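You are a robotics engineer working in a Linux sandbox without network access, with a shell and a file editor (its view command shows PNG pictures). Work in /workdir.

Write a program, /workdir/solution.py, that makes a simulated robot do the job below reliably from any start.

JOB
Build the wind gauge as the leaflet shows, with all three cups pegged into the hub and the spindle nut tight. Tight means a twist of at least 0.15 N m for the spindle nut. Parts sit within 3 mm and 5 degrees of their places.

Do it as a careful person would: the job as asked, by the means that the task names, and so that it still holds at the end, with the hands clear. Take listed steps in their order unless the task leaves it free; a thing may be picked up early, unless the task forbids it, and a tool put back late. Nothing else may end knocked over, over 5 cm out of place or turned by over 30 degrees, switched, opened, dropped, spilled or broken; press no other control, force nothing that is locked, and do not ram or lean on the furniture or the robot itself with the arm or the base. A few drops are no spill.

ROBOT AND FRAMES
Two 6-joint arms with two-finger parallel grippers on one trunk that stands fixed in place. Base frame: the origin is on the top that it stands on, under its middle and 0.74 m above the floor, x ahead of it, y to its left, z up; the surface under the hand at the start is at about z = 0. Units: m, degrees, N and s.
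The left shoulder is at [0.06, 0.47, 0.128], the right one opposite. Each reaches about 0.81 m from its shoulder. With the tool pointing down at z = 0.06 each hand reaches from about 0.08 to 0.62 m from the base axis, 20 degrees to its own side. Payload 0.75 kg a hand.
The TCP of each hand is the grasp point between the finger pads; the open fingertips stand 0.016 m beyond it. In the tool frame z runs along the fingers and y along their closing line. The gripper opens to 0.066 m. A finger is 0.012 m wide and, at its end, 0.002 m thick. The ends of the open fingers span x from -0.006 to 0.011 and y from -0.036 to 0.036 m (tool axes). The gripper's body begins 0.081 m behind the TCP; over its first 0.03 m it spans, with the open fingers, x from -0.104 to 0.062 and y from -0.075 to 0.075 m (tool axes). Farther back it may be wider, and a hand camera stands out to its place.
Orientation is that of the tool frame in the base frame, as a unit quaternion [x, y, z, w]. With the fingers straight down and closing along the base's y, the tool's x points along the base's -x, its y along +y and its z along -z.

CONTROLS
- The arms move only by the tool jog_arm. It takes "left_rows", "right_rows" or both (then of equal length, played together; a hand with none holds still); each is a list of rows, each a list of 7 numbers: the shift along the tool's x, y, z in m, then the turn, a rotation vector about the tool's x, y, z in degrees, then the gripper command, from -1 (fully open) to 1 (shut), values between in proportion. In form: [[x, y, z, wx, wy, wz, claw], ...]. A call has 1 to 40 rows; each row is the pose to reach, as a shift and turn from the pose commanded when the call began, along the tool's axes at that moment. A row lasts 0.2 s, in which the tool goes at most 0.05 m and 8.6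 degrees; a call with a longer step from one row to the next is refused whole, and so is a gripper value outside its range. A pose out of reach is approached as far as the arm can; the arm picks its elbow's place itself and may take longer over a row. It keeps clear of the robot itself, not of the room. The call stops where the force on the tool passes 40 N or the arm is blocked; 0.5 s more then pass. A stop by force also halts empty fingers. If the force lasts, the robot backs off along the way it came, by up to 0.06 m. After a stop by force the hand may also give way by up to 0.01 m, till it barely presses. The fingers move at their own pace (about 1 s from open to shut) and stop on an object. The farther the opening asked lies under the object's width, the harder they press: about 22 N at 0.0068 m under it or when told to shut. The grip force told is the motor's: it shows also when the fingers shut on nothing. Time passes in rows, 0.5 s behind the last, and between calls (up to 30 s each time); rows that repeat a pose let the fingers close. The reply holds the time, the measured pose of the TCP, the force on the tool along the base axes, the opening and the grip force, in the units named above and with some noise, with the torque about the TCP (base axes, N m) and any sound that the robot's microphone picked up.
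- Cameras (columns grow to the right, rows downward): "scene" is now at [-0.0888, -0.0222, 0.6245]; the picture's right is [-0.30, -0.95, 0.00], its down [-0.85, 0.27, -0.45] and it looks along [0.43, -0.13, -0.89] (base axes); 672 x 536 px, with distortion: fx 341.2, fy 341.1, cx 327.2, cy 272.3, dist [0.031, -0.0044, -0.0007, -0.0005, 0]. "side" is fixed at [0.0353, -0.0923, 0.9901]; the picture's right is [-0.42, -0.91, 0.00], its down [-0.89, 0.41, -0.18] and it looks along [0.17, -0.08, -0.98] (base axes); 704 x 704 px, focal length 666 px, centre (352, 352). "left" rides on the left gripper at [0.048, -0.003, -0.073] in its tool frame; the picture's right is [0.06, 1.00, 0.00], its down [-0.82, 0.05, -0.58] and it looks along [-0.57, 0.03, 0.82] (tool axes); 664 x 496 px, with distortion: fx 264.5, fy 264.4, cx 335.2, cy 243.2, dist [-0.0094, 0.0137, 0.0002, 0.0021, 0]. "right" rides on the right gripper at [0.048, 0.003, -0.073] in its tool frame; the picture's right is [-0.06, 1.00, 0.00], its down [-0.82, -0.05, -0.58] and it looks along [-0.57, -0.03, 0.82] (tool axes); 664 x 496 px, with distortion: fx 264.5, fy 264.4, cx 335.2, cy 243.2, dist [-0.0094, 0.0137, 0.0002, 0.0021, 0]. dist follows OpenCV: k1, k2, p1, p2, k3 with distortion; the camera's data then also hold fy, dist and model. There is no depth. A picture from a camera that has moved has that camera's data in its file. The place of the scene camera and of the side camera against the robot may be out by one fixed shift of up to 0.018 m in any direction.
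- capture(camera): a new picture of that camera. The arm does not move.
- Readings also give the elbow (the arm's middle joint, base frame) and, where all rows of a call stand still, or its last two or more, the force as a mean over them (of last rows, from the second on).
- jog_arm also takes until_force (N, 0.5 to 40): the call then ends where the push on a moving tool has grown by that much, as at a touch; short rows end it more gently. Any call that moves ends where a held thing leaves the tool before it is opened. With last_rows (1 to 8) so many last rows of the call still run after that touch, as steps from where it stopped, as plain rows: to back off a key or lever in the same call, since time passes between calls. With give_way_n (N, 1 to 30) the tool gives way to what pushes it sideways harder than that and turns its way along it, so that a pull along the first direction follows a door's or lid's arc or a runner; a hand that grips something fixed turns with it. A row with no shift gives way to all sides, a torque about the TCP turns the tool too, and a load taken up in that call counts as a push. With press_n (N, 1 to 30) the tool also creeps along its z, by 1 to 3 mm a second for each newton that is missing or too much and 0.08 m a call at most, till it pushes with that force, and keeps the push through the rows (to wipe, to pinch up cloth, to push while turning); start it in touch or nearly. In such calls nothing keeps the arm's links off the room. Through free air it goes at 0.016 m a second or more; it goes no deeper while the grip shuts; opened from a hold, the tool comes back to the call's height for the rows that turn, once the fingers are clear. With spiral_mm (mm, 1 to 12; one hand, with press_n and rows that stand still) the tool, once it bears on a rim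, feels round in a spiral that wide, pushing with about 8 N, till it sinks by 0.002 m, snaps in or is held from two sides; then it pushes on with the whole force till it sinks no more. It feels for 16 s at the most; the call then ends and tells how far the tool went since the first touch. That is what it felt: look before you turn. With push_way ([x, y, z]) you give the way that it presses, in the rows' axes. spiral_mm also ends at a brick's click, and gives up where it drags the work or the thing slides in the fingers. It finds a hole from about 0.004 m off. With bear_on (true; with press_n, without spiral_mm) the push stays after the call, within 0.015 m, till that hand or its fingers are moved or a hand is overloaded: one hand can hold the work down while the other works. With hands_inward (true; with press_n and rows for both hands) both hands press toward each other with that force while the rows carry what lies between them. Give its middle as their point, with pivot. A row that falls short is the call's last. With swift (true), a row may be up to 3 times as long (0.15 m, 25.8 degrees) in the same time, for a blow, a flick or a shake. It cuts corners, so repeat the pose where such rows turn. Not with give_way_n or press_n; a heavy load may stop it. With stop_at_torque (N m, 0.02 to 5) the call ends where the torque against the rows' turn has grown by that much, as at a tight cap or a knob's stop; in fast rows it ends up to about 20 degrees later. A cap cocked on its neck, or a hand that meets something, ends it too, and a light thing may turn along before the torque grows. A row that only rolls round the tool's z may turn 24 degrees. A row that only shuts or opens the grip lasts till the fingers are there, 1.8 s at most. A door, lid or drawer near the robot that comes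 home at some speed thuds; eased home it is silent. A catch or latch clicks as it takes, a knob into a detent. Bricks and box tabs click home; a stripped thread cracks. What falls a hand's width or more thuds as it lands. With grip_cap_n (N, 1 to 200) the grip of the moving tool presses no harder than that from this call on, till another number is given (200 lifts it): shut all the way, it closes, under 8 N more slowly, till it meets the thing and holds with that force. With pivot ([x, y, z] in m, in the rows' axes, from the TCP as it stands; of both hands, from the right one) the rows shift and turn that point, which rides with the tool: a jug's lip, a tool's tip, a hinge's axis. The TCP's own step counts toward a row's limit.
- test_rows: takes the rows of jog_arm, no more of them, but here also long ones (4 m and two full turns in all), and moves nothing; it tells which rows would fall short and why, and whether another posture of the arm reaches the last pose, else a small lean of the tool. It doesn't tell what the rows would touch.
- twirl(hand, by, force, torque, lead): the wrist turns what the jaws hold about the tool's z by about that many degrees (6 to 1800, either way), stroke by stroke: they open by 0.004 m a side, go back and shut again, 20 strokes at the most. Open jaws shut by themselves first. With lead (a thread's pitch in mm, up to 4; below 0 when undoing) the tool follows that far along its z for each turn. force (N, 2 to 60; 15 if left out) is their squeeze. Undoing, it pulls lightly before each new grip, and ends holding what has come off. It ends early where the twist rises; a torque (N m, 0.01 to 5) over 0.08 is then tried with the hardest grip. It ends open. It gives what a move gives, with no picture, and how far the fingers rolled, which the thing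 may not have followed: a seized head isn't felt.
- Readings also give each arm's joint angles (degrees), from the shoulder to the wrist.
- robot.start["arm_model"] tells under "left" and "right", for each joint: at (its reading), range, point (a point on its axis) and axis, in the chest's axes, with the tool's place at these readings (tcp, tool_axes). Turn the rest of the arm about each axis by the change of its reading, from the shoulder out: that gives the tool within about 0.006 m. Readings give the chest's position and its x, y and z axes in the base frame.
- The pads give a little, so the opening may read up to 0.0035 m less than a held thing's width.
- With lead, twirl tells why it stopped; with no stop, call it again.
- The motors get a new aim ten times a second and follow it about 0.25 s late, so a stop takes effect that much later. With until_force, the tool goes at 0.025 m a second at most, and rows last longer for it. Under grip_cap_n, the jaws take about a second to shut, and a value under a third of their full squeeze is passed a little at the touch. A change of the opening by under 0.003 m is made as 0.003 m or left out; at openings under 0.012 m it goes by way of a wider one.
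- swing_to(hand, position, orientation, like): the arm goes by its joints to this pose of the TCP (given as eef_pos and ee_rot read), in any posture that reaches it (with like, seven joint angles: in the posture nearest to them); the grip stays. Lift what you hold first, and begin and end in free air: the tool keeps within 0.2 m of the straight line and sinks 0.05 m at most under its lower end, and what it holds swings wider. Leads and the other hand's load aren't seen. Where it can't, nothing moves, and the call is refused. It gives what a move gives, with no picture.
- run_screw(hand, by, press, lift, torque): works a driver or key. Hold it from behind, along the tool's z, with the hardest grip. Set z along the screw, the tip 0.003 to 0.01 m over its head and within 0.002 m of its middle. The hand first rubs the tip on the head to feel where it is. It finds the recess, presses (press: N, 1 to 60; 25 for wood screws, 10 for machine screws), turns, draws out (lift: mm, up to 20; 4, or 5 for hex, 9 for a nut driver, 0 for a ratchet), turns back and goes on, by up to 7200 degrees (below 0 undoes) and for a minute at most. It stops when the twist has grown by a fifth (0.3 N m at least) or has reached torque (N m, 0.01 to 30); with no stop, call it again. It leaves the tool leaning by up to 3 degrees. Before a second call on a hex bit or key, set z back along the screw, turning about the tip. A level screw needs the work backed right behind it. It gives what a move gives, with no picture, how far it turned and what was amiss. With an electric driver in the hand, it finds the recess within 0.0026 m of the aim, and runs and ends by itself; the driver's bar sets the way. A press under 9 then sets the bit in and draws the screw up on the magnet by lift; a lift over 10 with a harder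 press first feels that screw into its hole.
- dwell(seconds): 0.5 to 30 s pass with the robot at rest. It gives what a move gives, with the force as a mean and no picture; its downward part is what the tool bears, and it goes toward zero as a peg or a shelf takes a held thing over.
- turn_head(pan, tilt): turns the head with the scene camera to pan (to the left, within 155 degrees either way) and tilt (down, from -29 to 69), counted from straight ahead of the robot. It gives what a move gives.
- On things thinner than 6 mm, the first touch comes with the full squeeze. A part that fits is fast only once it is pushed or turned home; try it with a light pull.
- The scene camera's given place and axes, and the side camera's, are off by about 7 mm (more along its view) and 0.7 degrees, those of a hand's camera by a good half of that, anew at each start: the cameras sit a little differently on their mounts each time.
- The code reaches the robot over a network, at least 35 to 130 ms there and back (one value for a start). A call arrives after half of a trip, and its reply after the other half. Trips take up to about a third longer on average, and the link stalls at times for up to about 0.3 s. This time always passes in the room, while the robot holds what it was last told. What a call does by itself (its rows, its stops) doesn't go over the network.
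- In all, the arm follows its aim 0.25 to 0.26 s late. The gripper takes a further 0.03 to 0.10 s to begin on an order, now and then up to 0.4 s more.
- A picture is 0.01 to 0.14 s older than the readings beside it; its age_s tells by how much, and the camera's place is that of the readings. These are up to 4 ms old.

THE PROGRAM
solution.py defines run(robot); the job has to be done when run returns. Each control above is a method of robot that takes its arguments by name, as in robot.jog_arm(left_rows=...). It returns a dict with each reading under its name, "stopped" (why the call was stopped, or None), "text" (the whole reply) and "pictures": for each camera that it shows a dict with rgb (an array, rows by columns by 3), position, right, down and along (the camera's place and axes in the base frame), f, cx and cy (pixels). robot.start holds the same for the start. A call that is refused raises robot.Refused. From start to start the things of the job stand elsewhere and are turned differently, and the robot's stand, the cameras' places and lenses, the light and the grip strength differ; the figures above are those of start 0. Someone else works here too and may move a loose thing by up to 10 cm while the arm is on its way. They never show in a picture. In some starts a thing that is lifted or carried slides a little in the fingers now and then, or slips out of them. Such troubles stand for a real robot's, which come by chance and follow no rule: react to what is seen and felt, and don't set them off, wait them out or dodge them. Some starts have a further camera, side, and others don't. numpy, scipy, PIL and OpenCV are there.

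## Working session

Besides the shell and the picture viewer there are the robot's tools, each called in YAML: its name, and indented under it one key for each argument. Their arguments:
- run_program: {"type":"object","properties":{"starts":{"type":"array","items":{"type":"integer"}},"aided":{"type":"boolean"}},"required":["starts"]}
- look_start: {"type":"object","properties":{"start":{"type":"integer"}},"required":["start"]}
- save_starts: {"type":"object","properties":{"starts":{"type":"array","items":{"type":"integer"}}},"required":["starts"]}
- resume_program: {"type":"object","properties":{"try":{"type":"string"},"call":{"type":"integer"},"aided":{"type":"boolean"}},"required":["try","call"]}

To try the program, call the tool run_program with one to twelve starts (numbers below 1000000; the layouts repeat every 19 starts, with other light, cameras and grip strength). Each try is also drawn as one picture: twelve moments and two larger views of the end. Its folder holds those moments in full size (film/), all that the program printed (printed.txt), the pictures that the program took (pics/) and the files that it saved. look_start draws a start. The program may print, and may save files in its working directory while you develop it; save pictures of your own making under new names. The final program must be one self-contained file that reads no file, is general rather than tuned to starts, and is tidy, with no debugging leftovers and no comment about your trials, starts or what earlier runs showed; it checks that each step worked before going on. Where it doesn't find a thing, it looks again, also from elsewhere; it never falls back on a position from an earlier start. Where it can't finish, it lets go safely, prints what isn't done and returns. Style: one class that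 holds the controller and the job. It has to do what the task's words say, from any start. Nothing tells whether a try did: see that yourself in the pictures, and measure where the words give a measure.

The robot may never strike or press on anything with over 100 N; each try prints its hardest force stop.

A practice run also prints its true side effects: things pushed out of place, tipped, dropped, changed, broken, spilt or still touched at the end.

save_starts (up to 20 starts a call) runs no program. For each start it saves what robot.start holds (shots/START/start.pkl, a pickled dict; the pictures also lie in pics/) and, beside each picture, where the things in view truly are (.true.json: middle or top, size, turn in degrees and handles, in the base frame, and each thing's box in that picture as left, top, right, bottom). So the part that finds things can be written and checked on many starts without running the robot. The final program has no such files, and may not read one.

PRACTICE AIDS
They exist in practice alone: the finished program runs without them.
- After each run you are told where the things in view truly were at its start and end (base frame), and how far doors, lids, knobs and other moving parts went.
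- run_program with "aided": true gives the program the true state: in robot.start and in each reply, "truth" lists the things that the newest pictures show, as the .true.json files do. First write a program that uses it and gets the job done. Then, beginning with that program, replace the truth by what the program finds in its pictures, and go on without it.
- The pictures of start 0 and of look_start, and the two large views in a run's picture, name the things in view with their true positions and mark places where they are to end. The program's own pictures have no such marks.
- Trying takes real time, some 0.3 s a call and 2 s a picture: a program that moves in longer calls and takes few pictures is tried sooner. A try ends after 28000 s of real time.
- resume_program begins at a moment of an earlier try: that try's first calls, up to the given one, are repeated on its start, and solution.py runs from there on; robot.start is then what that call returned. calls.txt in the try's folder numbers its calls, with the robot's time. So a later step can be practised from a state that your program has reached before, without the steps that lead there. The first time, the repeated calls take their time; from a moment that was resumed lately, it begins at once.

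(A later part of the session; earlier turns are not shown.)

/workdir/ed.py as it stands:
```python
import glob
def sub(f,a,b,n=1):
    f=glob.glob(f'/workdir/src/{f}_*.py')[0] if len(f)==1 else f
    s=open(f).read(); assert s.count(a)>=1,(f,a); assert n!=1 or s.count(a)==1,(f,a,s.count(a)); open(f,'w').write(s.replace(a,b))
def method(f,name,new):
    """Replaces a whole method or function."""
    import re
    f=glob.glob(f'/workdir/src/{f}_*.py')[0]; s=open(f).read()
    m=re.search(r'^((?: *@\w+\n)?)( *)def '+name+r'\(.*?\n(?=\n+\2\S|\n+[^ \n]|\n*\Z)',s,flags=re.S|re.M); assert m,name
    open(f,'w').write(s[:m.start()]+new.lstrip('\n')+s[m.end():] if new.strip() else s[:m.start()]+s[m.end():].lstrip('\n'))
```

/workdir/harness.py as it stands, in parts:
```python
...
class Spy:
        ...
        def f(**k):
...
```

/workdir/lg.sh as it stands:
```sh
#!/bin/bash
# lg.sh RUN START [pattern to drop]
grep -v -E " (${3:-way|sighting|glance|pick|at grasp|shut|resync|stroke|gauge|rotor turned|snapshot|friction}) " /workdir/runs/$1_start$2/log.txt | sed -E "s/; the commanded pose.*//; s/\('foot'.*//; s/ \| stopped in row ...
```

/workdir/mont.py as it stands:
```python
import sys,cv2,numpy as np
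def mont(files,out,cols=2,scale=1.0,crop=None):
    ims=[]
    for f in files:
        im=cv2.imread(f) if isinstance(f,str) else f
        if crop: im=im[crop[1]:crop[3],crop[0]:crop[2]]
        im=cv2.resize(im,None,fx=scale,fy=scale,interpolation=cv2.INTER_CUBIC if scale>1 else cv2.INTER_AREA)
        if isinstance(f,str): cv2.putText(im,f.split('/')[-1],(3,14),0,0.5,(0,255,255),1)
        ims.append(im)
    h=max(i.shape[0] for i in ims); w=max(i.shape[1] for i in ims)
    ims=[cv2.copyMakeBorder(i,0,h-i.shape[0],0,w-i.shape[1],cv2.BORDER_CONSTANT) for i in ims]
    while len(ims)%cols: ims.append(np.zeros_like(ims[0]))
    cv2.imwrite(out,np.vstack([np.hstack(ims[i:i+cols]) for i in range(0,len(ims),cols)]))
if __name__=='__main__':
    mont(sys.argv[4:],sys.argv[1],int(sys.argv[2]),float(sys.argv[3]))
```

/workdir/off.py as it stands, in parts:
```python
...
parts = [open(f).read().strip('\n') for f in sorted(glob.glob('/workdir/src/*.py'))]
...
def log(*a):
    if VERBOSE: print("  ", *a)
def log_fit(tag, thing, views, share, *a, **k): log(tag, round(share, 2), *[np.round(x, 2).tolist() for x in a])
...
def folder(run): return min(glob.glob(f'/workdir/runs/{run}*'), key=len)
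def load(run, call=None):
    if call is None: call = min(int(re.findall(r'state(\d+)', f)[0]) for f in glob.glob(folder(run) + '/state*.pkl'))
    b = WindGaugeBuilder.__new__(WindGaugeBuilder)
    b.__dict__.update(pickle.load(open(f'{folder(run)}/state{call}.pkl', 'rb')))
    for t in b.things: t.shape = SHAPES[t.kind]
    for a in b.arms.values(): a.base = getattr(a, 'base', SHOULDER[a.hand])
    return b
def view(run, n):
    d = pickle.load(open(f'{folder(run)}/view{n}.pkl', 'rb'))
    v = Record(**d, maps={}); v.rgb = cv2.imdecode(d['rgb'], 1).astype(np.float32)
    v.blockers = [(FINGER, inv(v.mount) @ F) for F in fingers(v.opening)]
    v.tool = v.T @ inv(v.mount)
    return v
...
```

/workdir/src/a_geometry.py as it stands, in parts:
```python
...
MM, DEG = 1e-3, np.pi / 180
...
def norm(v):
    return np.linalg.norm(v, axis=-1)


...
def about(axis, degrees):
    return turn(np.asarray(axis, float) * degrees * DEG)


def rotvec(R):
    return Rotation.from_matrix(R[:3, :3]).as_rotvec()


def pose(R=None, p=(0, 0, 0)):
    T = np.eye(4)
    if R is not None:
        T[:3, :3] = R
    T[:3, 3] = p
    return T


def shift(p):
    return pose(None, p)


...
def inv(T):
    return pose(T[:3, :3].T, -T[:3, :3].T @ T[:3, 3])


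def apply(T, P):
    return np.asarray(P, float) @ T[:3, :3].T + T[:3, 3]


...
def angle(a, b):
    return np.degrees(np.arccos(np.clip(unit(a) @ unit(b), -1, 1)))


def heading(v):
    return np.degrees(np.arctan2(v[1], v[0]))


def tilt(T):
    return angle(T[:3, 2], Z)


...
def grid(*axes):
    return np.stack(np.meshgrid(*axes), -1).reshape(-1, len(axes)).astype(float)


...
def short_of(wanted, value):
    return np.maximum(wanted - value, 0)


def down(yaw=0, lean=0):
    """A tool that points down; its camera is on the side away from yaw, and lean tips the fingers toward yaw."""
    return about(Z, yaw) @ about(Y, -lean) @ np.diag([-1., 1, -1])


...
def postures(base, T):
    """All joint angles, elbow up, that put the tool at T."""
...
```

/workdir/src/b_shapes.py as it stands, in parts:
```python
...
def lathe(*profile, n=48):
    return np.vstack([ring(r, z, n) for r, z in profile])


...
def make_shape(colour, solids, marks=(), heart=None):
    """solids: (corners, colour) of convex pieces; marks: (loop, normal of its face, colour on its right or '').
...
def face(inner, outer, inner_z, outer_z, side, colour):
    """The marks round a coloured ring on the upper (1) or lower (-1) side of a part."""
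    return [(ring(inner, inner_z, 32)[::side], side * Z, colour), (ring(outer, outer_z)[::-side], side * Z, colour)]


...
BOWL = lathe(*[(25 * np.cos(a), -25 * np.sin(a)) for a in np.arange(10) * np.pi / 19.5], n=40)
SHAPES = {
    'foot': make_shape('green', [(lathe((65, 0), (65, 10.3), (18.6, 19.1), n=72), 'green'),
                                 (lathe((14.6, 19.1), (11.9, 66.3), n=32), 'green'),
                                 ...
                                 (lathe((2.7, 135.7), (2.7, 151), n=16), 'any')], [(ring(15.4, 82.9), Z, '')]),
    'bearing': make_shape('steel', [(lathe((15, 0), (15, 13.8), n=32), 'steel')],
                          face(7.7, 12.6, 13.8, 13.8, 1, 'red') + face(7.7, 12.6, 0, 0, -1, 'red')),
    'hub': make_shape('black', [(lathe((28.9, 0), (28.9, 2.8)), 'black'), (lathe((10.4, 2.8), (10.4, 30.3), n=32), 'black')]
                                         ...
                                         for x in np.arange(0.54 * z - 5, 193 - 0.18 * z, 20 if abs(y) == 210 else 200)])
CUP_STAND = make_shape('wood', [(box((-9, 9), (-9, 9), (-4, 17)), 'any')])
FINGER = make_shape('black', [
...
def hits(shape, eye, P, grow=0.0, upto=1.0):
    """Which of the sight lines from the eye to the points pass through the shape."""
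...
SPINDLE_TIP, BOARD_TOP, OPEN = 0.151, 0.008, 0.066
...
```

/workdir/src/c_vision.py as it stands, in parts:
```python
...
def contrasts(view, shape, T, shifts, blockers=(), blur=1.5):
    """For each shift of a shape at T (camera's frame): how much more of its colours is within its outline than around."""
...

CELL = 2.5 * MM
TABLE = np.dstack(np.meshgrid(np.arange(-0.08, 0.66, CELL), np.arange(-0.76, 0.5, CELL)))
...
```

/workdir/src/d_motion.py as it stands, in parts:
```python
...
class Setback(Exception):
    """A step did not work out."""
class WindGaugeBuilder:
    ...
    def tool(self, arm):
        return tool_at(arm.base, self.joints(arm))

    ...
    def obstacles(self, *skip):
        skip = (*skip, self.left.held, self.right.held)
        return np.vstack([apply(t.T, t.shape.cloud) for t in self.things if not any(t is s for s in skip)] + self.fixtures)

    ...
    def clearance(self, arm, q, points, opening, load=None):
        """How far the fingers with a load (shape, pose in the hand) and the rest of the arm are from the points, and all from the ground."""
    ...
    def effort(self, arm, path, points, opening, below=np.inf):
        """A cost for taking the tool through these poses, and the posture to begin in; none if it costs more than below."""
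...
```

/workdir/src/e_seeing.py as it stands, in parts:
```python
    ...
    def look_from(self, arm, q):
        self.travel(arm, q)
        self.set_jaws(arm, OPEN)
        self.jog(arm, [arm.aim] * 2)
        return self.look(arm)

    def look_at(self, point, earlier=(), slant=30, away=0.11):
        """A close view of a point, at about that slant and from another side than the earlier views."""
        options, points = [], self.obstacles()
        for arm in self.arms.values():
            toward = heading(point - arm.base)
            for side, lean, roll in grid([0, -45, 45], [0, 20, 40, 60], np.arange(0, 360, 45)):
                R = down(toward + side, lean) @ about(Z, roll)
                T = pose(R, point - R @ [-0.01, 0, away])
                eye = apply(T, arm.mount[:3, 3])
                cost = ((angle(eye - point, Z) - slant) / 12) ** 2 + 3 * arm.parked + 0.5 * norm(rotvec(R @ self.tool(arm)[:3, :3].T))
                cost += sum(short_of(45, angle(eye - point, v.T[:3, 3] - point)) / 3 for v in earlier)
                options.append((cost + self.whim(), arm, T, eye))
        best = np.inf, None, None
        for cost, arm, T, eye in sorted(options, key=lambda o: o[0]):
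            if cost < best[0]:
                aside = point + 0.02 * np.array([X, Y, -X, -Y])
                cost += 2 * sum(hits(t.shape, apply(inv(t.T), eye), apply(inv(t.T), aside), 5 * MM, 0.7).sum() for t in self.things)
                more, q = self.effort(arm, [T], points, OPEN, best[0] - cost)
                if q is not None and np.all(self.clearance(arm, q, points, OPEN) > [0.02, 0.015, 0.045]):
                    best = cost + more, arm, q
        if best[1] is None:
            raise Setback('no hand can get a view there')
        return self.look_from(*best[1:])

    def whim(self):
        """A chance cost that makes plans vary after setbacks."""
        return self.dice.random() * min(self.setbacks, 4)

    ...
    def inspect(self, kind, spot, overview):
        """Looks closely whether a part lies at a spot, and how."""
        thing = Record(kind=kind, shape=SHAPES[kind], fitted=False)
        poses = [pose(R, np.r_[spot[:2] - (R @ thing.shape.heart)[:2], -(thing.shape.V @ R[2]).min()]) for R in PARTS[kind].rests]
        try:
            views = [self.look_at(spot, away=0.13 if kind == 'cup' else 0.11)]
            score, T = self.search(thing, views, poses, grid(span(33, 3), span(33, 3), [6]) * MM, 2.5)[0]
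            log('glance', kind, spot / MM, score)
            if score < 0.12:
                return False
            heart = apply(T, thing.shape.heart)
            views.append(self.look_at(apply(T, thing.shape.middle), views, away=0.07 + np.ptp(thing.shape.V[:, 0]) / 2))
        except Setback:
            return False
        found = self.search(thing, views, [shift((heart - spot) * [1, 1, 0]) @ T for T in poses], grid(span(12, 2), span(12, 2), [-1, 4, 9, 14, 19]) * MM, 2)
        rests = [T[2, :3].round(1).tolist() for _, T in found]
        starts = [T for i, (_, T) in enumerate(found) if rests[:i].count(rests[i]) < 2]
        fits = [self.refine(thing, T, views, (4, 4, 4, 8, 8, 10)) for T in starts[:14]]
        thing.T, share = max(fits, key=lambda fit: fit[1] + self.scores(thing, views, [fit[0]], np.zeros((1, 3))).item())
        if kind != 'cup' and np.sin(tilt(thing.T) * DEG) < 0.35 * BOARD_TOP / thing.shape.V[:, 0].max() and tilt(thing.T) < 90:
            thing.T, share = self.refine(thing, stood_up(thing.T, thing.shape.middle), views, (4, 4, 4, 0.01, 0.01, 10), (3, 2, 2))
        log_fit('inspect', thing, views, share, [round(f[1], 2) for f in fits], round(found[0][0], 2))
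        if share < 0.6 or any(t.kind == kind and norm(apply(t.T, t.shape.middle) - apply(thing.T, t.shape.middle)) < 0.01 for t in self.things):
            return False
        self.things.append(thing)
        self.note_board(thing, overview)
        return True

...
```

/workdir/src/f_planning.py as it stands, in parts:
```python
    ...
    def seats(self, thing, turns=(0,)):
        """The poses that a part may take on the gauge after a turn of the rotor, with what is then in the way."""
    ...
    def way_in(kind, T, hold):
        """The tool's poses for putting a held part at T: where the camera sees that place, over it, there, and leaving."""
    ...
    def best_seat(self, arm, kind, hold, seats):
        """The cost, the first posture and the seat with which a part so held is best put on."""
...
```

View /workdir/v/b.jpg

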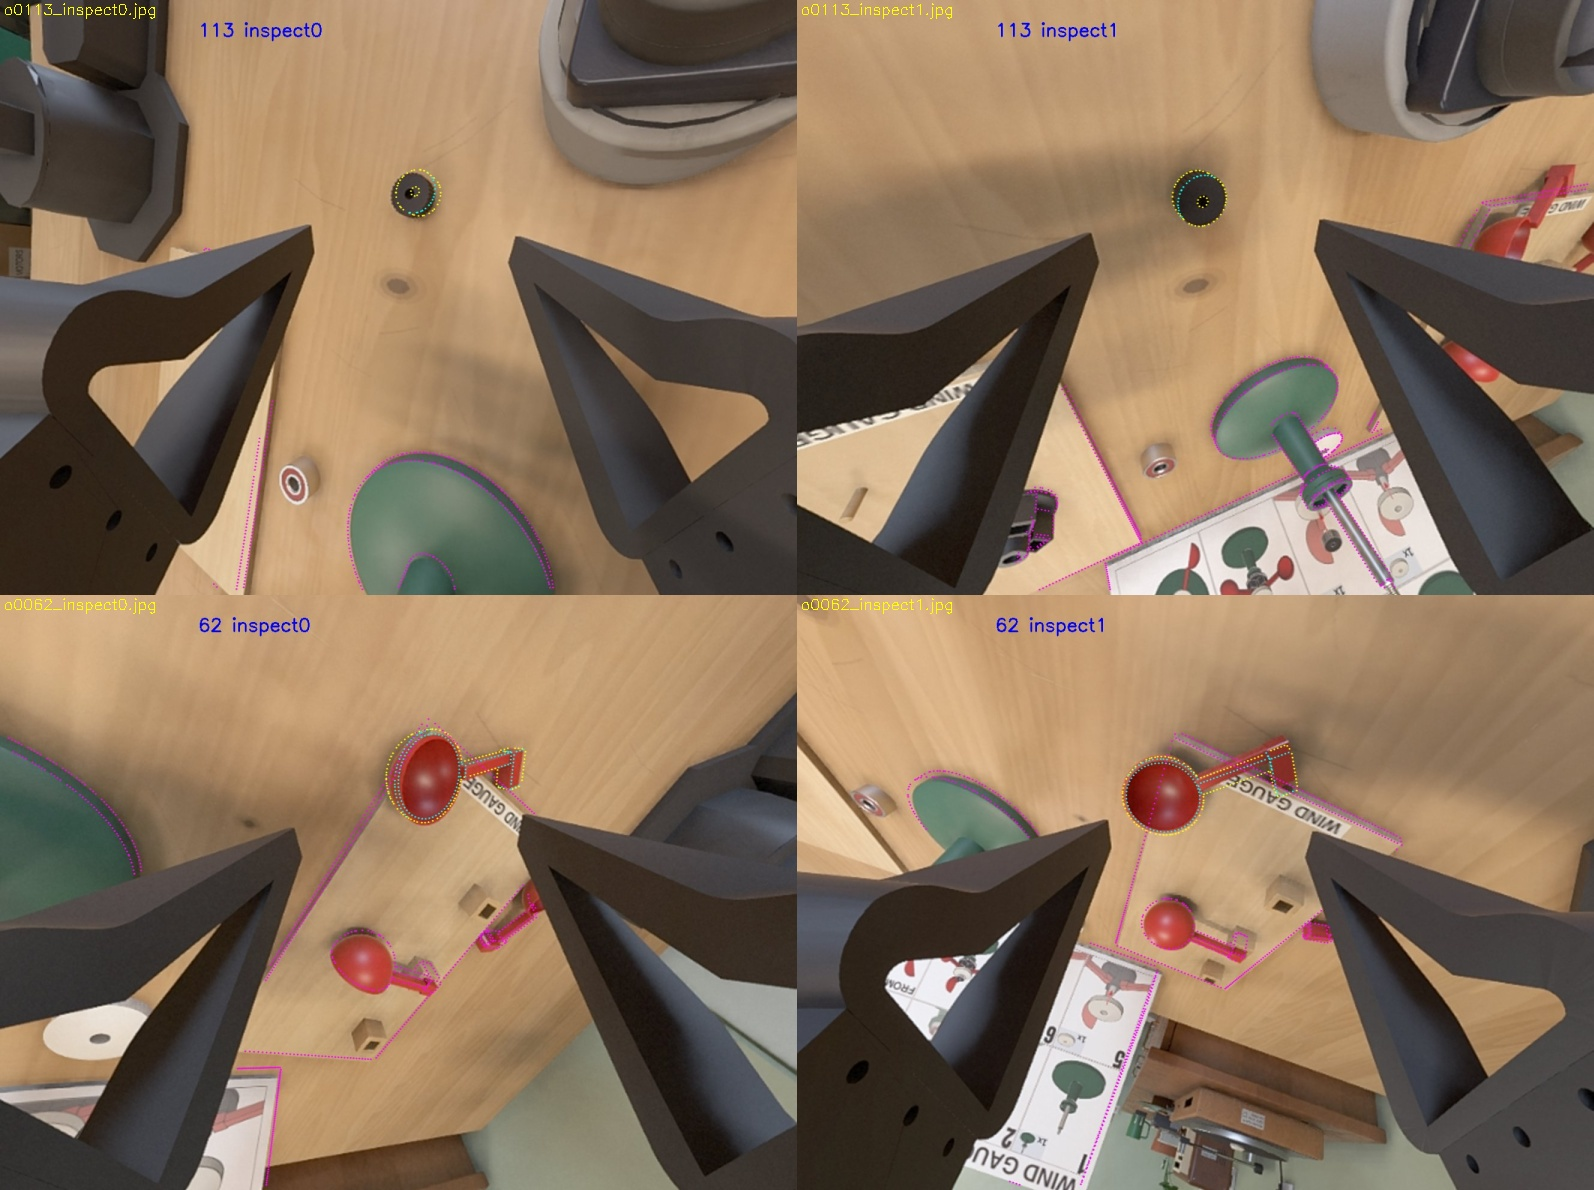

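```bash
cd /workdir && p(){ echo "== $1"; W=170 ./lg.sh 027 $1 "sighting|resync|snapshot|stroke|shut|way|glance" | awk -v a=$2 -v b=$3 '$1>=a && $1<=b'; }; p 0 240 330; p 12 365 410; p 14 360 420
```

```text
== 0
241 load cup at [227.5 130.8  41.8] tilt 89 err [-3.5 -0.2 -0.2] t90 share 0.90 [-0.3 -0.   0.2 -0.2 -0.  -0.2]
245 load cup at [246.7 -80.2 176.1] tilt 0 err [-4.3 -0.2 -1.9] t0 share 0.89 [-0.2  0.  -0.6 -0.1 -3.5 -0.3]
245 rotor turned 0 0.09
245 gauge  share 0.96 [ 0.2 -0.8 -1.4] [ 0.3 -0.2 -0.3]
255 over [292.9 -75.3 138. ] ('cup', [0.273, -0.058, 0.14], -166.0, 1) 
262 lowered cup 0.71
272 rotor turned 3 1.07
272 gauge  share 0.91 [ 0.1 -0.  -0.5] [ 0.1 -0.2 -0.1]
272 gauge  share 0.88 [-0.1  0.  -0.1] [ 0.3 -0.2 -0.3]
272 confirm cup at [268.4 -59.4 116.2] tilt 4 err [-4.6 -0.4 -0.8] t5 share 0.93 [0.67 0.64] [ 1.1 -0.1  0.4 -0.9 -4.4 -0.2]
277 gauge  share 0.95 [ 0.3 -0.1 -0. ] [ 0.2  0.3 -0.2]
293 rotor turned 3 0.89
293 gauge  share 0.88 [ 0.5 -0.4 -0.2] [ 0.2  0.3 -1.5]
293 gauge  share 0.90 [ 0.4 -0.1 -0.8] [0.3 0.2 0.7]
293 SETBACK no hand can get at the cup
300 rotor turned -3 1.02
300 gauge  share 0.89 [ 0.1  0.  -0.4] [0.  0.1 2.1]
300 gauge  share 0.86 [-0.6  0.8 -0.3] [-0.2  0.1 -0.1]
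300 confirm cup at [399.7 -49.  120.2] tilt 1 err [95.7 57.   2.2] t4 share 0.02 [0.03 0.01] [ 2.2  0.7  0.2 -1.  -0.7  1.6]
312 inspect cup at [124.9 -29.2   8.9] tilt 90 err [-4.1 -0.2 -0.1] t90 share 0.95 [0.95 0.95 0.39 0.50 0.38 0.47 0.37 0.38 0.43 0.28] 0.67
319 gauge  share 0.94 [ 0.6 -0.5 -0.2] [0.1 0.5 0.2]
== 12
371 rotor turned 0 1.22
371 gauge  share 0.88 [ 0.2 -0.4 -0.7] [-0.1  0.1  3.9]
371 gauge  share 0.88 [ 0.   0.3 -0.6] [-0.3 -0.1 -0.1]
371 confirm cup at [275.7 -45.2 116.9] tilt 3 err [ 2.7  0.8 -1.1] t4 share 0.91 [0.67 0.64] [ 1.3 -0.   0.1 -0.8 -3.1 -0.3]
371 plan cup left 2.42 2.69 [-31.8  -3.7 122.1 -26.7  49.5  71.2] [ 0.4  0.  -0.9]
374 pick cup at [318.2 175.3  31.4] tilt 2 err [ 2.2  1.3 -1.6] t1 share 0.81 [ 0.9 -0.3  0.1  0.1 -1.2 -0.4]
379 pick cup at [317.6 173.7  31.4] tilt 2 err [ 1.6 -0.3 -1.6] t1 share 0.79 [-0.8 -1.4  0.4  0.5  0.6  0. ]
384 at grasp [-0.5 -0.7  0.3 -0.1  0.2  0.2]
387 load cup at [318.2 173.6  63.3] tilt 2 err [ 2.2  0.6 -1.7] t1 share 0.73 [ 1.1 -0.4  1.  -0.1 -1.1 -0.4]
391 load cup at [ 341.7 -107.   182.7] tilt 0 err [ 2.7 -0.  -0.3] t0 share 0.88 [ 0.1 -0.  -0.   0.1  0.   0.2]
391 rotor turned 3 0.14
391 gauge  share 0.70 [ 0.8 -0.6  0.9] [-0.1  0.  -3.3]
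391 SETBACK the left arm cannot reach that far
396 load cup at [323.2 327.2 114.9] tilt 84 err [ 1.2 -0.8 -1.1] t85 share 0.77 [-0.6  0.1  0.8 -0.  -0.9  0.2]
408 inspect cup at [304.7 262.    9.8] tilt 91 err [ 1.7  1.  -2.2] t90 share 0.78 [0.78 0.58 0.78 0.36 0.37 0.57 0.42 0.40 0.37 0.32] 0.62
== 14
366 rotor turned 0 1.41
366 gauge  share 0.88 [ 0.7  0.5 -0.2] [ 0.1 -0.  -0.2]
366 gauge  share 0.88 [ 0.7  0.9 -0.8] [-0.1  0.1 -0.6]
366 plan cup left 2.22 2.57 [-31.3  -1.4 119.1 -26.9  51.2  74.2] [ 0.4  0.  -0.9]
369 pick cup at [325.5 167.6  32.5] tilt 2 err [-2.5 -1.4 -0.5] t1 share 0.86 [-0.7 -0.9  0.5  0.9  0.4  0.1]
374 pick cup at [325.8 166.3  32.6] tilt 2 err [-2.2 -2.7 -0.4] t1 share 0.81 [-0.  -1.4 -0.2 -0.2  0.4  0.2]
379 at grasp [ 0.6 -0.4 -0.3 -0.2  0.1  0.4]
382 load cup at [326.  168.6  64.2] tilt 0 err [-3.  -0.4 -0.8] t0 share 0.79 [ 2.3 -0.3  0.4  0.4 -1.4  0.1]
387 load cup at [ 306.8 -101.6  182.1] tilt 1 err [-3.2 -1.6 -0.9] t0 share 0.86 [-0.2 -0.1  0.3 -0.2 -0.4 -0.1]
387 rotor turned 0 0.23
387 gauge  share 0.84 [-1.4  0.8 -0.1] [-0.2 -0.   0.8]
387 SETBACK the left arm cannot reach that far
391 load cup at [323.5 323.8 114.2] tilt 75 err [-2.5 -2.2  2.2] t75 share 0.85 [ 0.2  0.  -0.4 -0.2  0.7  0. ]
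403 inspect cup at [302.5 282.4   8.9] tilt 90 err [-1.5 -0.6 -0.1] t90 share 0.90 [0.90 0.90 0.62 0.51 0.54 0.48 0.27 0.34 0.38 0.39] 0.65
409 rotor turned 0 1.27
409 gauge  share 0.87 [-0.5  0.3 -0.9] [-0.1 -0.2 -0.7]
409 gauge  share 0.91 [-1.1 -0.4 -0.7] [ 0.   0.5 -0. ]
414 gauge  share 0.90 [ 0.   0.3 -0.6] [-0.2  0.1 -0.6]
```

```bash
cd /workdir && p(){ echo "== $1"; W=170 ./lg.sh 027 $1 "sighting|resync|snapshot|stroke|way|glance|rotor turned" | awk -v a=$2 -v b=$3 '$1>=a && $1<=b'; }; p 9 440 700; p 5 392 560
```

```text
== 9
445 over [ 332.1 -104.2  172.1] ('cap', [0.338, -0.099, 0.162], 60.0, 0) 
455 lowered cap -0.82
463 gauge  share 0.88 [ 0.1 -0.   0.1] [ 0.1 -0.1 -0.2]
463 gauge  share 0.87 [ 0.2 -0.2  0. ] [-0.1  0.4  0.6]
463 confirm cap at [ 331.1 -101.3  131.2] tilt 0 err [-6.9 -1.3  0.2] t0 share 0.96 [0.45 0.45] [ 0.2 -0.2 -0.2  0.2  0.1 -0. ]
463 plan nut right 0.00 0.00 [ 24.7  15.3  95.   -0.   69.7 -64.6] [ 0.  0. -1.]
465 pick nut at [ 439.5 -298.8   14.8] tilt 0 err [-7.5 -1.8 -0.2] t0 share 0.93 [-0.1  0.6 -0.   0.   0.   0.1]
468 pick nut at [ 439.6 -299.    14.7] tilt 0 err [-7.4 -2.  -0.3] t0 share 0.83 [ 0.2 -0.3 -0.  -0.  -0.  -0. ]
473 at grasp [-0.5 -0.3 -0.6  0.  -0.   0. ]
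474 shut 24.30
476 load nut at [ 436.4 -298.6   41.6] tilt 1 err [-7.6 -1.6 -0.4] t1 share 0.73 [-0.1  0.2  0.3  0.1  0.6 -0. ]
477 TEXT jog_arm stopped in row 5 (right hand): the held thing left the tool
477 SETBACK the nut slipped out of the fingers
489 gauge  share 0.89 [-0.8 -0.2 -0. ] [ 0.1  0.4 -1.2]
489 gauge  share 0.91 [-1.2 -1.2 -1.5] [ 0.2 -0.3  0.5]
489 confirm nut at [ 329.9 -101.7  147.2] tilt 0 err [-71.1 186.3 132.2] t180 share 0.06 [0.00 0.00] [-0.   0.  -3.8 -0.1 -0.1 -0. ]
496 SETBACK no hand can get a view there
496 SETBACK no hand can get a view there
496 SETBACK no hand can get a view there
499 SETBACK no hand can get a view there
499 SETBACK no hand can get a view there
499 SETBACK no hand can get a view there
499 SETBACK no hand can get a view there
507 SETBACK no hand can get a view there
517 inspect nut at [ 393.3 -288.9   14.1] tilt 178 err [-7.7 -0.9 -0.9] t180 share 0.87 [0.64 0.79 0.63 0.78 0.75 0.79 0.86 0.87 0.45 0.45] 0.73
517 plan nut right 42.42 inf [ 2.7 23.3 97.9 36.1 82.9 48.7] [0.3 0.6 0.8]
520 pick nut at [ 394.6 -288.    14.2] tilt 178 err [-6.4  0.  -0.8] t180 share 0.85 [1.3 1.  0.1 0.2 0.3 0.2]
525 pick nut at [ 394.4 -288.7   14.5] tilt 178 err [-6.6 -0.7 -0.5] t180 share 0.70 [-0.2 -0.7  0.2  0.   0.5  0.2]
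530 at grasp [ 1.5  0.8  1.1  0.3 -0.2 -0.2]
531 shut 24.30
533 load nut at [ 395.2 -288.9   43.4] tilt 178 err [-6.8 -0.9 -0.6] t180 share 0.65 [ 0.5  0.1  0.  -0.1 -0.1 -0.1]
536 load nut at [ 411.  -299.2   80.2] tilt 75 err [-6.  -0.2 -1.8] t90 share 0.56 [  2.2   0.    4.9  -0.  -14.5   0. ]
550 inspect nut at [ 410.  -301.7   21. ] tilt 91 err [-7.  -1.7  0. ] t90 share 0.77 [0.77 0.70 0.39 0.41 0.56 0.46 0.41 0.44 0.47 0.42] 0.63
550 SETBACK the nut had to be put down for a better hold
557 gauge  share 0.89 [-0.1  0.8 -0.2] [0.2 0.  0.2]
557 gauge  share 0.86 [ 2.1  0.1 -0.6] [ 0.1  0.8 -0.9]
557 plan nut right 17.13 18.18 [ 32.7  26.6  80.   -9.5  92.  153.7] [ 0.9 -0.  -0.3]
562 pick nut at [ 411.1 -301.7   20.9] tilt 91 err [-5.9 -1.7 -0.1] t90 share 0.97 [ 1.   0.  -0.  -0.4  0.3 -0.3]
567 pick nut at [ 410.7 -302.    21. ] tilt 91 err [-6.3 -2.  -0. ] t90 share 0.89 [-0.4 -0.3  0.   0.  -0.1 -0.4]
572 at grasp [-0.1 -0.6 -0.9 -0.1 -0.2  0. ]
573 shut 24.60
574 TEXT jog_arm stopped in row 7 (right hand): the held thing left the tool
574 SETBACK the nut slipped out of the fingers
584 gauge  share 0.91 [-0.5 -0.9 -1. ] [0.3 0.3 0.1]
584 gauge  share 0.92 [-1.2 -0.9 -1.7] [ 0.2 -0.4  0.5]
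584 confirm nut at [ 330.1 -102.2  148.6] tilt 0 err [-74.9 227.8 133.6] t0 share 0.06 [0.00 0.00] [ 0.   0.  -2.4 -0.1  0.1  0. ]
591 SETBACK no hand can get a view there
591 SETBACK no hand can get a view there
591 SETBACK no hand can get a view there
600 inspect nut at [ 398.5 -330.8   14.7] tilt 0 err [-6.5 -0.8 -0.3] t0 share 0.93 [0.72 0.65 0.73 0.71 0.70 0.71 0.94 0.89 0.44 0.50] 0.70
600 plan nut right 0.02 0.07 [  22.8    6.   108.2    0.    65.8 -143.1] [ 0.  0. -1.]
603 pick nut at [ 397.9 -331.6   14.8] tilt 0 err [-7.1 -1.6 -0.2] t0 share 0.94 [-0.6 -0.8  0.1 -0.   0.  -0.1]
606 pick nut at [ 397.6 -331.6   14.9] tilt 0 err [-7.4 -1.6 -0.1] t0 share 0.87 [-0.3  0.   0.2 -0.   0.  -0.1]
609 at grasp [ 0.2  0.1  1.   0.3 -0.4 -0.1]
610 shut 24.90
611 TEXT jog_arm stopped in row 7 (right hand): the held thing left the tool
611 SETBACK the nut slipped out of the fingers
620 gauge  share 0.87 [ 0.6  1.  -0.3] [ 0.   0.4 -0.9]
620 gauge  share 0.94 [ 0.   1.2 -0.4] [ 0.  -0.3  1.6]
620 confirm nut at [ 330.5 -101.2  153.4] tilt 0 err [-69.5 237.8 138.4] t0 share 0.01 [0.00 0.00] [ 0.   0.   2.4  0.1  0.2 -0. ]
626 SETBACK no hand can get a view there
626 SETBACK no hand can get a view there
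626 SETBACK no hand can get a view there
635 inspect nut at [ 393.3 -340.7   15. ] tilt 0 err [-6.7 -1.7 -0. ] t0 share 0.95 [0.71 0.70 0.95 0.72 0.67 0.71 0.63 0.85 0.44 0.39] 0.69
635 plan nut right 0.04 0.13 [ 21.1   4.4 110.2   0.   65.4 158.2] [ 0.  0. -1.]
637 pick nut at [ 393.8 -341.2   14.8] tilt 0 err [-6.2 -2.2 -0.2] t0 share 0.91 [ 0.5 -0.5 -0.2  0.  -0.   0.1]
642 pick nut at [ 393.7 -341.5   14.7] tilt 0 err [-6.3 -2.5 -0.3] t0 share 0.85 [-0.1 -0.3 -0.1 -0.  -0.   0.1]
645 at grasp [-0.1  0.1  0.2  0.  -0.1 -0.4]
646 shut 24.90
648 load nut at [ 393.  -342.2   43.5] tilt 1 err [-7.  -2.2 -0.5] t0 share 0.74 [-0.3  0.2  0.3  0.   1.2  0. ]
651 load nut at [367.8 -90.4 179.6] tilt 0 err [-7.2 -0.4 -1.4] t1 share 0.73 [ 0.   0.2 -0.   0.   0.1  0. ]
651 gauge  share 0.98 [-0.2  1.8 -0.4] [-0.1  0.1  0. ]
663 over [332.8 -99.7 174.9] ('nut', [0.337, -0.099, 0.164], 98.0, 1) 
667 blocked 3.85 0.00
668 TEXT jog_arm the right tool went since the first touch: [-0.0009, -0.0014, -0.0061]
668 felt [ 0.2 -1.2 -2.2  0.3 -0.2 -0. ]
668 lowered nut -2.22
678 gauge  share 0.92 [-0.3  0.4  0. ] [ 0.4 -0.1 -0.4]
678 gauge  share 0.89 [ 0.2 -0.2 -0.4] [ 0.1  0.7 -1. ]
678 confirm nut at [ 330.1 -101.2  150.8] tilt 1 err [-6.9 -1.2 -0.2] t0 share 0.95 [0.63 0.63] [-0.3 -0.2 -0.2 -1.2 -0.1 -0. ]
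682 gauge  share 0.86 [ 0.5 -0.1 -0.7] [-0.3  0.1  0.4]
690 friction [0.16 0.09 0.09 0.08 0.12 0.10]
693 shut 24.90
700 shut 24.30
== 5
392 inspect cap at [351.  149.6  15.3] tilt 0 err [-0.   1.6  1.3] t0 share 0.95 [0.95 0.88 0.95 0.95 0.11 0.09] 0.71
392 room nut 1.32 1.32
392 plan cup right 3.78 5.61 [ 76.3  45.3  49.8  19.9  70.8 124.4] [-0.7 -0.7 -0. ]
397 pick cup at [136.1 150.4  13.3] tilt 89 err [ 3.1  2.4 -1.7] t90 share 0.95 [ 5.2  4.5 -0.1  0.1  0.4 -1.8]
403 pick cup at [135.9 150.4  13.7] tilt 89 err [ 2.9  2.4 -1.3] t90 share 0.87 [-0.3 -0.1  0.2 -0.3  0.5 -0. ]
409 at grasp [ 0.5  0.8  0.3  0.2  0.2 -0.1]
410 shut 6.80
412 load cup at [135.3 150.8  42.2] tilt 88 err [ 3.3  1.8 -0.8] t88 share 0.84 [ 0.6  0.3 -0.4 -0.   0.3 -0.1]
416 load cup at [ 252.  -118.5  173.9] tilt 1 err [ 0.   0.5 -0.1] t1 share 0.70 [ 2.3  0.1  2.   0.2 -4.3  0.2]
416 gauge  share 0.79 [-1.6  0.9 -0.5] [0.7 0.8 1.1]
428 over [247.5 -86.4 141. ] ('cup', [0.233, -0.083, 0.141], -141.0, 2) 
431 blocked 16.36 11.30
432 TEXT jog_arm the right tool went since the first touch: [0.0004, -0.0038, -0.0124]
432 felt [ 1.  -3.6  4.   2.7 -1.3  0.5]
433 blocked 3.95 0.97
434 TEXT jog_arm the right tool went since the first touch: [-0.0002, 0.0006, -0.0042]
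434 felt [-0.6  1.3 -1.   2.6 -0.8 -0.6]
434 lowered cup -0.99
444 gauge  share 0.90 [ 0.2 -0.5 -0.6] [ 0.3 -0.1  0.7]
444 gauge  share 0.89 [-0.  -0.2 -0.3] [ 0.1 -0.1 -0.5]
444 confirm cup at [233.4 -83.  117. ] tilt 4 err [ 1.4  1.  -1. ] t4 share 0.90 [0.64 0.60] [ 0.6  1.3  0.3  4.2 -1.5 -0.2]
453 gauge  share 0.91 [-0.   0.4 -0.3] [-0.1  0.1  0.3]
459 shut 19.20
469 gauge  share 0.82 [ 0.1 -0.  -0.2] [ 0.1 -0.   2.1]
469 gauge  share 0.91 [-0.   0.1 -0.9] [ 0.4  0.4 -0.4]
469 plan cup left 3.35 4.77 [-27.3 -14.4 134.1 -16.9  66.  -18.8] [-0.1 -1.  -0. ]
472 pick cup at [196.  292.6  10.3] tilt 105 err [-3.  -2.4  0.3] t107 share 0.92 [-0.  -2.9  1.3 -3.3 -1.8  1.6]
476 pick cup at [196.1 292.6  10.1] tilt 105 err [-2.9 -2.4  0.1] t107 share 0.89 [ 0.3  0.5 -0.4 -0.5  0.4  0.5]
478 at grasp [-0.3 -0.   0.7 -0.2 -0.  -0.3]
479 shut 6.80
481 load cup at [195.9 292.6  40.6] tilt 105 err [-3.1 -1.4  0.6] t106 share 0.73 [-0.5  0.6 -0.2 -0.4 -0.  -1.7]
485 load cup at [324.4  22.4 175.1] tilt 1 err [ 2.4 -0.6 -1.9] t2 share 0.83 [ 3.1 -1.   8.1 -0.7  3.1  0.8]
485 gauge  share 0.96 [-1.4 -0.5  1.2] [-0.2  0.   0. ]
489 over [297.8  -7.6 142.4] ('cup', [0.331, -0.004, 0.143], 47.0, 1) 
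492 blocked 14.83 11.30
493 TEXT jog_arm the left tool went since the first touch: [0.0014, 0.0025, -0.0017]
493 felt [ 1.2  2.2 12.7 -2.8 -0.8  0.4]
494 blocked 13.53 9.72
495 TEXT jog_arm the left tool went since the first touch: [-0.0004, -0.0014, 0.0004]
495 felt [-0.1 -2.1 13.8  0.2 -0.1  0.2]
495 lowered cup 13.78
499 load cup at [321.7  25.1 174.6] tilt 0 err [ 1.7 -0.9 -2.4] t2 share 0.90 [-0.  -0.1 -0.5 -0.4 -0.7 -0.1]
499 gauge  share 0.91 [-1.4 -0.3  1.2] [-0.1  0.   0. ]
509 over [297.8  -8.2 142.9] ('cup', [0.33, -0.004, 0.143], 48.0, 2) 
512 blocked 14.73 11.30
513 TEXT jog_arm the left tool went since the first touch: [0.0013, -0.0009, -0.0177]
513 felt [ 2.  -0.7 -3.2 -2.4 -0.7 -1.6]
513 lowered cup -3.19
524 gauge  share 0.83 [-0.3 -0.1 -1. ] [-0.4  0.1 -0.3]
524 gauge  share 0.83 [-0.6 -1.8 -0.2] [ 0.3 -0.4 -0.7]
524 confirm cup at [330.4  -1.8 116.5] tilt 4 err [ 0.4  0.2 -1.5] t4 share 0.85 [0.68 0.66] [-1.1 -1.1  0.1 -1.9  3.3 -0.4]
524 plan cup left 0.35 2.14 [-52.3   4.3 107.3   4.   71.1  41. ] [-0.1  0.  -1. ]
526 pick cup at [276.6 184.4  32.3] tilt 3 err [-1.4  0.4 -0.7] t1 share 0.89 [ 0.2 -0.1  0.6  0.1 -1.6  0.3]
529 pick cup at [275.8 184.3  32.3] tilt 3 err [-2.2  0.3 -0.7] t1 share 0.87 [-0.9  0.1  0.3  0.3  0.1  0.2]
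532 at grasp [-0.2  0.9  0.5  0.2  0.3 -0.1]
533 shut 6.80
535 load cup at [275.4 183.2  52.6] tilt 6 err [-1.6 -0.8 -9.4] t1 share 0.62 [-0.4 -0.5  5.9 -0.8  3.8 -0.5]
538 load cup at [293.4 361.  108.7] tilt 53 err [-9.6  0.  -6.3] t50 share 0.71 [-0.2  0.3  1.  -0.3 -1.3  0.3]
550 inspect cup at [255.2 332.7   9.7] tilt 90 err [-2.8 -1.3  0.7] t90 share 0.92 [0.92 0.91 0.55 0.54 0.57 0.92 0.59 0.56 0.36 0.50] 0.59
550 SETBACK the cup had to be put down for a better hold
558 gauge  share 0.89 [-0.1  0.3  0.2] [0.2 0.2 0.3]
558 gauge  share 0.90 [-0.5 -0.4  0.6] [ 0.3  0.6 -0.4]
```

```bash
cd /workdir && ls runs/027_start12/state* runs/027_start14/state* runs/027_start0/state* | xargs -n1 basename | tr '\n' ' '; cat > t44.py <<'E'
from off import *
for run,st,n in (('027_start12',371,391),('027_start14',None,387)):
    v=view(run,n); print(run,v.hand,v.read/DEG,v.tool[:3,3]/MM, v.tool[:3,2])
b=load('027_start12',371); thing=b.parts('cup',False)[0]
plan=b.plan(thing); hold=inv(plan.grasp.T); arm=plan.arm
c,q,seat=b.best_seat(arm,'cup',hold,b.seats(thing))
a,o,t,l=b.way_in('cup',seat.T,hold)
for T in (a,shift((a-o)[2,3]*Z)@o,o,t,l):
    print(T[:3,3]/MM,[ (p/DEG).round() for p in postures(arm.base,T)])
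E
python3 t44.py
```

```text
state101.pkl state164.pkl state203.pkl state272.pkl state382.pkl state444.pkl state483.pkl state522.pkl state632.pkl state138.pkl state191.pkl state297.pkl state371.pkl state479.pkl state535.pkl state606.pkl state709.pkl state96.pkl state145.pkl state191.pkl state271.pkl state343.pkl state478.pkl state530.pkl state580.pkl state698.pkl state91.pkl 027_start12 left [-66.1  42.2  35.3   7.7  78.   -8. ] [337.9 -84.4 195.1] [ 0.2 -0.4 -0.9]
027_start14 left [-62.6  38.8  41.9  -7.7  76.4  25.4] [314.9 -80.2 192.8] [ 0.  -0.4 -0.9]
[335.6 -82.7 192.7] [array([-65.,  40.,  40.,   4.,  74., -10.])]
[363.5 -83.4 192.7] [array([-62.,  46.,  29.,   3.,  79.,  -7.])]
[363.5 -83.4 155.1] [array([-62.,  43.,  42.,   3.,  69.,  -8.])]
[363.5 -83.4 131.1] [array([-62.,  42.,  47.,   4.,  64.,  -8.])]
[350.9 -65.4 176. ] [array([-63.,  36.,  50.,   4.,  68.,  -8.])]
```

```bash
cd /workdir && cp -r src old/src_ctx6 && cat > e8.py <<'E'
from ed import *
sub('b',"CUP_STAND = make_shape(","""SEALS = make_shape('red', [(lathe((15, 0), (15, 13.8), n=32), 'any')], SEAL_MARKS)
CUP_STAND = make_shape(""")
sub('b',"""'steel')],
                          face(7.7, 12.6, 13.8, 13.8, 1, 'red') + face(7.7, 12.6, 0, 0, -1, 'red')),""","""'steel')], SEAL_MARKS),""")
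sub('b',"SHAPES = {\n","SEAL_MARKS = face(7.7, 12.6, 13.8, 13.8, 1, 'red') + face(7.7, 12.6, 0, 0, -1, 'red')\nSHAPES = {\n")
method('e','look_at','''
    def look_at(self, point, earlier=(), slant=30, away=0.11):
        """A close view of a point at about that slant: by the hand that took the earlier views, and from another side."""
        options, points = [], self.obstacles()
        for arm in self.arms.values():
            toward = heading(point - arm.base)
            for side, lean, roll, more in grid([0, -45, 45], [-20, 0, 20, 40, 60], np.arange(0, 360, 45), [0, 0.04]):
                R = down(toward + side, lean) @ about(Z, roll)
                T = pose(R, point - R @ [-0.01, 0, away + more])
                eye = apply(T, arm.mount[:3, 3])
                cost = ((angle(eye - point, Z) - slant) / 12) ** 2 + 0.5 * norm(rotvec(R @ self.tool(arm)[:3, :3].T))
                cost += sum(short_of(45, angle(eye - point, v.T[:3, 3] - point)) / 3 + 25 * (v.arm is not arm) for v in earlier)
                options.append((cost + 3 * arm.parked + 100 * more + self.whim(), arm, T, eye))
        best = np.inf, None, None
        for cost, arm, T, eye in sorted(options, key=lambda o: o[0]):
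            if cost < best[0]:
                aside = point + 0.02 * np.array([X, Y, -X, -Y])
                cost += 2 * sum(hits(t.shape, apply(inv(t.T), eye), apply(inv(t.T), aside), 5 * MM, 0.7).sum() for t in self.things)
                more, q = self.effort(arm, [T], points, OPEN, best[0] - cost)
                if q is not None and np.all(self.clearance(arm, q, points, OPEN) > [0.02, 0.015, 0.045]):
                    best = cost + more, arm, q
        if best[1] is None:
            raise Setback('no hand can get a view there')
        return self.look_from(*best[1:])
''')
sub('e',"""        log_fit('inspect', thing, views, share, [round(f[1], 2) for f in fits], round(found[0][0], 2))
        if share < 0.6 or any(""","""        colour = max(contrasts(v, SEALS if kind == 'bearing' else thing.shape, inv(v.T) @ thing.T, STILL, v.blockers).item() for v in views)
        log_fit('inspect', thing, views, share, [round(f[1], 2) for f in fits], round(found[0][0], 2), colour)
        if share < 0.6 or colour < 0.25 or any(""")
sub('e',"np.zeros((1, 3))","STILL")
sub('g',"np.zeros((1, 3))","STILL")
sub('c',"CELL = 2.5 * MM","STILL = np.zeros((1, 3))  # no shift\nCELL = 2.5 * MM")
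E
python3 e8.py; cat > t45.py <<'E'
import sys, off
from off import *
res=[]
def lf(tag,thing,views,share,*a,**k): res.append((share,a[-2],a[-1],tilt(thing.T),apply(thing.T,thing.shape.middle)))
off.log_fit=lf; off.VERBOSE=False
for run in sorted(glob.glob('runs/02[67]_start*'))[int(sys.argv[1])::2]:
    run=run.split('/')[1]; b=load(run); things=b.things; g=None
    for l in open(folder(run)+'/log.txt'):
        m=re.match(r'(\d+) glance (\w+) \[(.*?)\]',l)
        if m: g=m
        m=re.match(r'(\d+) inspect bearing .* err \[(.*?)\] t(\d+) share ([\d.]+)',l)
        if m:
            true=norm(np.array(m[2].split(),float))<15
            if not true and float(m[4])<0.5: continue
            it=iter([view(run,int(g[1])),view(run,int(m[1]))]); b.look_at=lambda *a,**k: next(it)
            b.things=[t for t in things if t.kind!='bearing']
            ok=b.inspect('bearing',np.array(g[3].split(),float)*MM,None)
            print(run,m[1],true,ok,'share %.2f score %.2f colour %.2f tilt %.0f'%res[-1][:4],m[3],flush=True)
E
python3 t45.py 0 > /tmp/a.txt 2>&1 & python3 t45.py 1 > /tmp/b.txt 2>&1; wait; cat /tmp/a.txt /tmp/b.txt | sort -k3
```

```text
027_start16 714 False False share 0.44 score 0.28 colour 0.00 tilt 88 29
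027_start16 577 False False share 0.52 score 0.23 colour 0.00 tilt 95 29
027_start16 529 False False share 0.55 score 0.42 colour 0.00 tilt 91 29
027_start16 141 False False share 0.56 score 0.27 colour 0.00 tilt 93 29
027_start16 492 False False share 0.58 score 0.34 colour 0.00 tilt 95 29
027_start16 442 False False share 0.58 score 0.37 colour 0.00 tilt 93 29
027_start16 409 False False share 0.62 score 0.27 colour 0.00 tilt 94 29
027_start16 1100 False False share 0.65 score 0.35 colour 0.00 tilt 80 29
027_start16 926 False False share 0.67 score 0.37 colour 0.00 tilt 92 29
027_start16 1058 False False share 0.68 score 0.37 colour 0.00 tilt 95 29
027_start16 954 False False share 0.68 score 0.43 colour 0.00 tilt 93 29
027_start16 1026 False False share 0.86 score 0.43 colour 0.00 tilt 90 29
026_start1 107 True True share 0.66 score 0.49 colour 0.66 tilt 0 0
026_start2 85 True True share 0.75 score 0.61 colour 0.81 tilt 0 0
026_start7 106 True True share 0.84 score 0.54 colour 0.81 tilt 0 0
026_start3 93 True True share 0.84 score 0.60 colour 0.82 tilt 0 0
026_start4 88 True True share 0.85 score 0.66 colour 0.81 tilt 0 0
027_start5 128 True True share 0.86 score 0.60 colour 0.79 tilt 0 0
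027_start14 91 True True share 0.86 score 0.60 colour 0.80 tilt 0 0
027_start17 97 True True share 0.86 score 0.61 colour 0.82 tilt 0 0
027_start13 97 True True share 0.86 score 0.65 colour 0.80 tilt 0 0
027_start11 111 True True share 0.87 score 0.46 colour 0.79 tilt 31 29
026_start8 94 True True share 0.88 score 0.55 colour 0.82 tilt 0 0
027_start18 98 True True share 0.89 score 0.58 colour 0.83 tilt 0 0
026_start6 88 True True share 0.89 score 0.60 colour 0.81 tilt 0 0
027_start9 100 True True share 0.89 score 0.64 colour 0.82 tilt 0 0
027_start10 97 True True share 0.90 score 0.60 colour 0.82 tilt 0 0
026_start15 100 True True share 0.90 score 0.64 colour 0.81 tilt 0 0
027_start0 101 True True share 0.91 score 0.65 colour 0.81 tilt 0 0
027_start12 96 True True share 0.93 score 0.60 colour 0.82 tilt 0 0
```

```bash
cd /workdir && awk '$1>=196 && $1<=232' runs/027_start5/log.txt | cut -c1-140; echo; awk '$1>=496 && $1<=510' runs/027_start9/log.txt | cut -c1-140; grep -h "TEXT" runs/027_start*/log.txt | sed -E 's/^[0-9]+ //; s/[-0-9.]+/N/g' | cut -c1-150 | sort | uniq -c | sort -rn | head
```

```text
196 inspect nut at [666.8 378.   11.7] tilt 91 err [600.8 490.    4.7] t0 share 0.20 [0.20 0.15 0.15 0.10 0.14 0.16 0.13 0.13 0.17 0.07] 0.1
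196 way 3 0.41 [22.  25.  62.3]
201 glance nut [380.  222.5  12. ] 0.09
201 way 2 2.00 [22.  25.  63.2]
204 way 2 5.25 [22. 25. 70.]
207 glance nut [205.  242.5  12. ] 0.21
207 way 2 4.89 [22. 25. 70.]
210 inspect nut at [201.5 238.6  15.9] tilt 155 err [135.5 350.6   8.9] t0 share 0.22 [0.18 0.13 0.15 0.16 0.22 0.20 0.20 0.12 0.20 0.18] 0.
210 way 3 -14.33 [22.  15.7 70. ]
210 SETBACK there is no clear way for the left arm
210 way 2 3.44 [22. 25. 70.]
213 way 2 9.90 [22. 25. 70.]
216 glance nut [382.5 242.5  12. ] 0.08
216 way 5 -45.81 [22. 25. 70.]
216 SETBACK there is no clear way for the left arm
216 way 5 -20.71 [22. 25. 70.]
216 SETBACK there is no clear way for the left arm
216 way 2 8.86 [22. 25. 70.]
217 way 2 15.00 [22. 25. 70.]
220 way 2 15.00 [22. 25. 70.]
223 way 2 15.00 [22. 25. 70.]
226 SETBACK no hand can get a view there
226 SETBACK no hand can get a view there
226 way 2 15.00 [22. 25. 70.]
229 way 3 4.36 [22. 25. 70.]

496 glance nut [ 532.5 -695.    12. ] 0.00
496 SETBACK no hand can get a view there
496 SETBACK no hand can get a view there
496 SETBACK no hand can get a view there
496 way 2 14.77 [22. 25. 70.]
499 SETBACK no hand can get a view there
499 SETBACK no hand can get a view there
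499 SETBACK no hand can get a view there
499 SETBACK no hand can get a view there
501 way 2 15.00 [22. 25. 70.]
504 glance nut [ 552.5 -672.5   12. ] 0.00
504 way 4 -79.83 [22.  21.3 70. ]
504 SETBACK there is no clear way for the right arm
504 way 2 14.28 [22. 25. 70.]
507 glance nut [  82.5 -702.5   12. ] 0.00
507 SETBACK no hand can get a view there
507 way 2 15.00 [22. 25. 70.]
510 way 3 8.44 [22. 25. 70.]
     15 TEXT jog_arm the right tool went since the first touch: [N, N, N] | stopped in row N (right hand): it sank and bears again, or is held from two sides;
     10 TEXT jog_arm stopped in row N (right hand): the torque grew by the amount asked; the commanded pose is now the measured one
      9 TEXT jog_arm the right tool went since the first touch: [N, N, N]
      6 TEXT jog_arm the left tool went since the first touch: [N, N, N] | stopped in row N (left hand): it sank and bears again, or is held from two sides; t
      4 TEXT jog_arm stopped in row N (right hand): the held thing left the tool; the commanded pose is now the measured one
      3 TEXT jog_arm the left tool went since the first touch: [N, N, N]
      1 TEXT jog_arm right hand out of reach, approached as far as the arm can: row N (row N: the arm would meet the robot's body; short by N m and N degrees)
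      1 TEXT jog_arm right hand out of reach, approached as far as the arm can: row N (row N: the arm can't take that pose from this posture; short by N m and
```

```bash
cd /workdir && ls runs/027_start9/pics | grep scene | grep png | tr '\n' ' '; sed -n '488,500p' runs/027_start9/calls.txt | cut -c1-100; awk '$1>=584 && $1<=600' runs/027_start9/log.txt | cut -c1-100
```

```text
000_scene.png 007_scene.png 049_scene.png 051_scene.png 139_scene.png 186_scene.png 216_scene.png 329_scene.png 373_scene.png 444_scene.png 487_scene.png 536_scene.png 542_scene.png 544_scene.png 634_scene.png 640_scene.png 670_scene.png 676_scene.png 710_scene.png 743_scene.png 750_scene.png 757_scene.png 764_scene.png 773_scene.png 782_scene.png 791_scene.png 798_scene.png 818_scene.png 488 835.3 s jog_arm
489 835.4 s capture
490 838.5 s jog_arm
491 844.7 s jog_arm
492 845.8 s turn_head
493 845.8 s capture
494 848.6 s jog_arm
495 849.6 s jog_arm
496 849.8 s capture
497 853.4 s jog_arm
498 854.9 s turn_head
499 855.0 s capture
500 858.0 s turn_head
584 rotor turned 0 0.88
584 gauge  share 0.91 [-0.5 -0.9 -1. ] [0.3 0.3 0.1]
584 gauge  share 0.92 [-1.2 -0.9 -1.7] [ 0.2 -0.4  0.5]
584 confirm nut at [ 330.1 -102.2  148.6] tilt 0 err [-74.9 227.8 133.6] t0 share 0.06 [0.00 0.00] [
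584 way 3 2.95 [22. 25. 70.]
588 way 2 15.00 [22. 25. 70.]
591 glance nut [ 537.5 -697.5   12. ] 0.00
591 SETBACK no hand can get a view there
591 SETBACK no hand can get a view there
591 SETBACK no hand can get a view there
591 way 2 15.00 [22. 25. 70.]
594 way 2 10.00 [22. 25. 70.]
597 glance nut [ 402.5 -337.5   12. ] 0.71
597 way 2 3.26 [22. 25. 70.]
600 inspect nut at [ 398.5 -330.8   14.7] tilt 0 err [-6.5 -0.8 -0.3] t0 share 0.93 [0.72 0.65 0.73 
600 plan nut right 0.02 0.07 [  22.8    6.   108.2    0.    65.8 -143.1] [ 0.  0. -1.]
600 way 2 2.00 [22.  25.  69.7]
```

```bash
cd /workdir && python3 mont.py v/b.jpg 2 1.2 runs/027_start9/pics/{536,542,544,634}_scene.png
```

```text
(no output)
```

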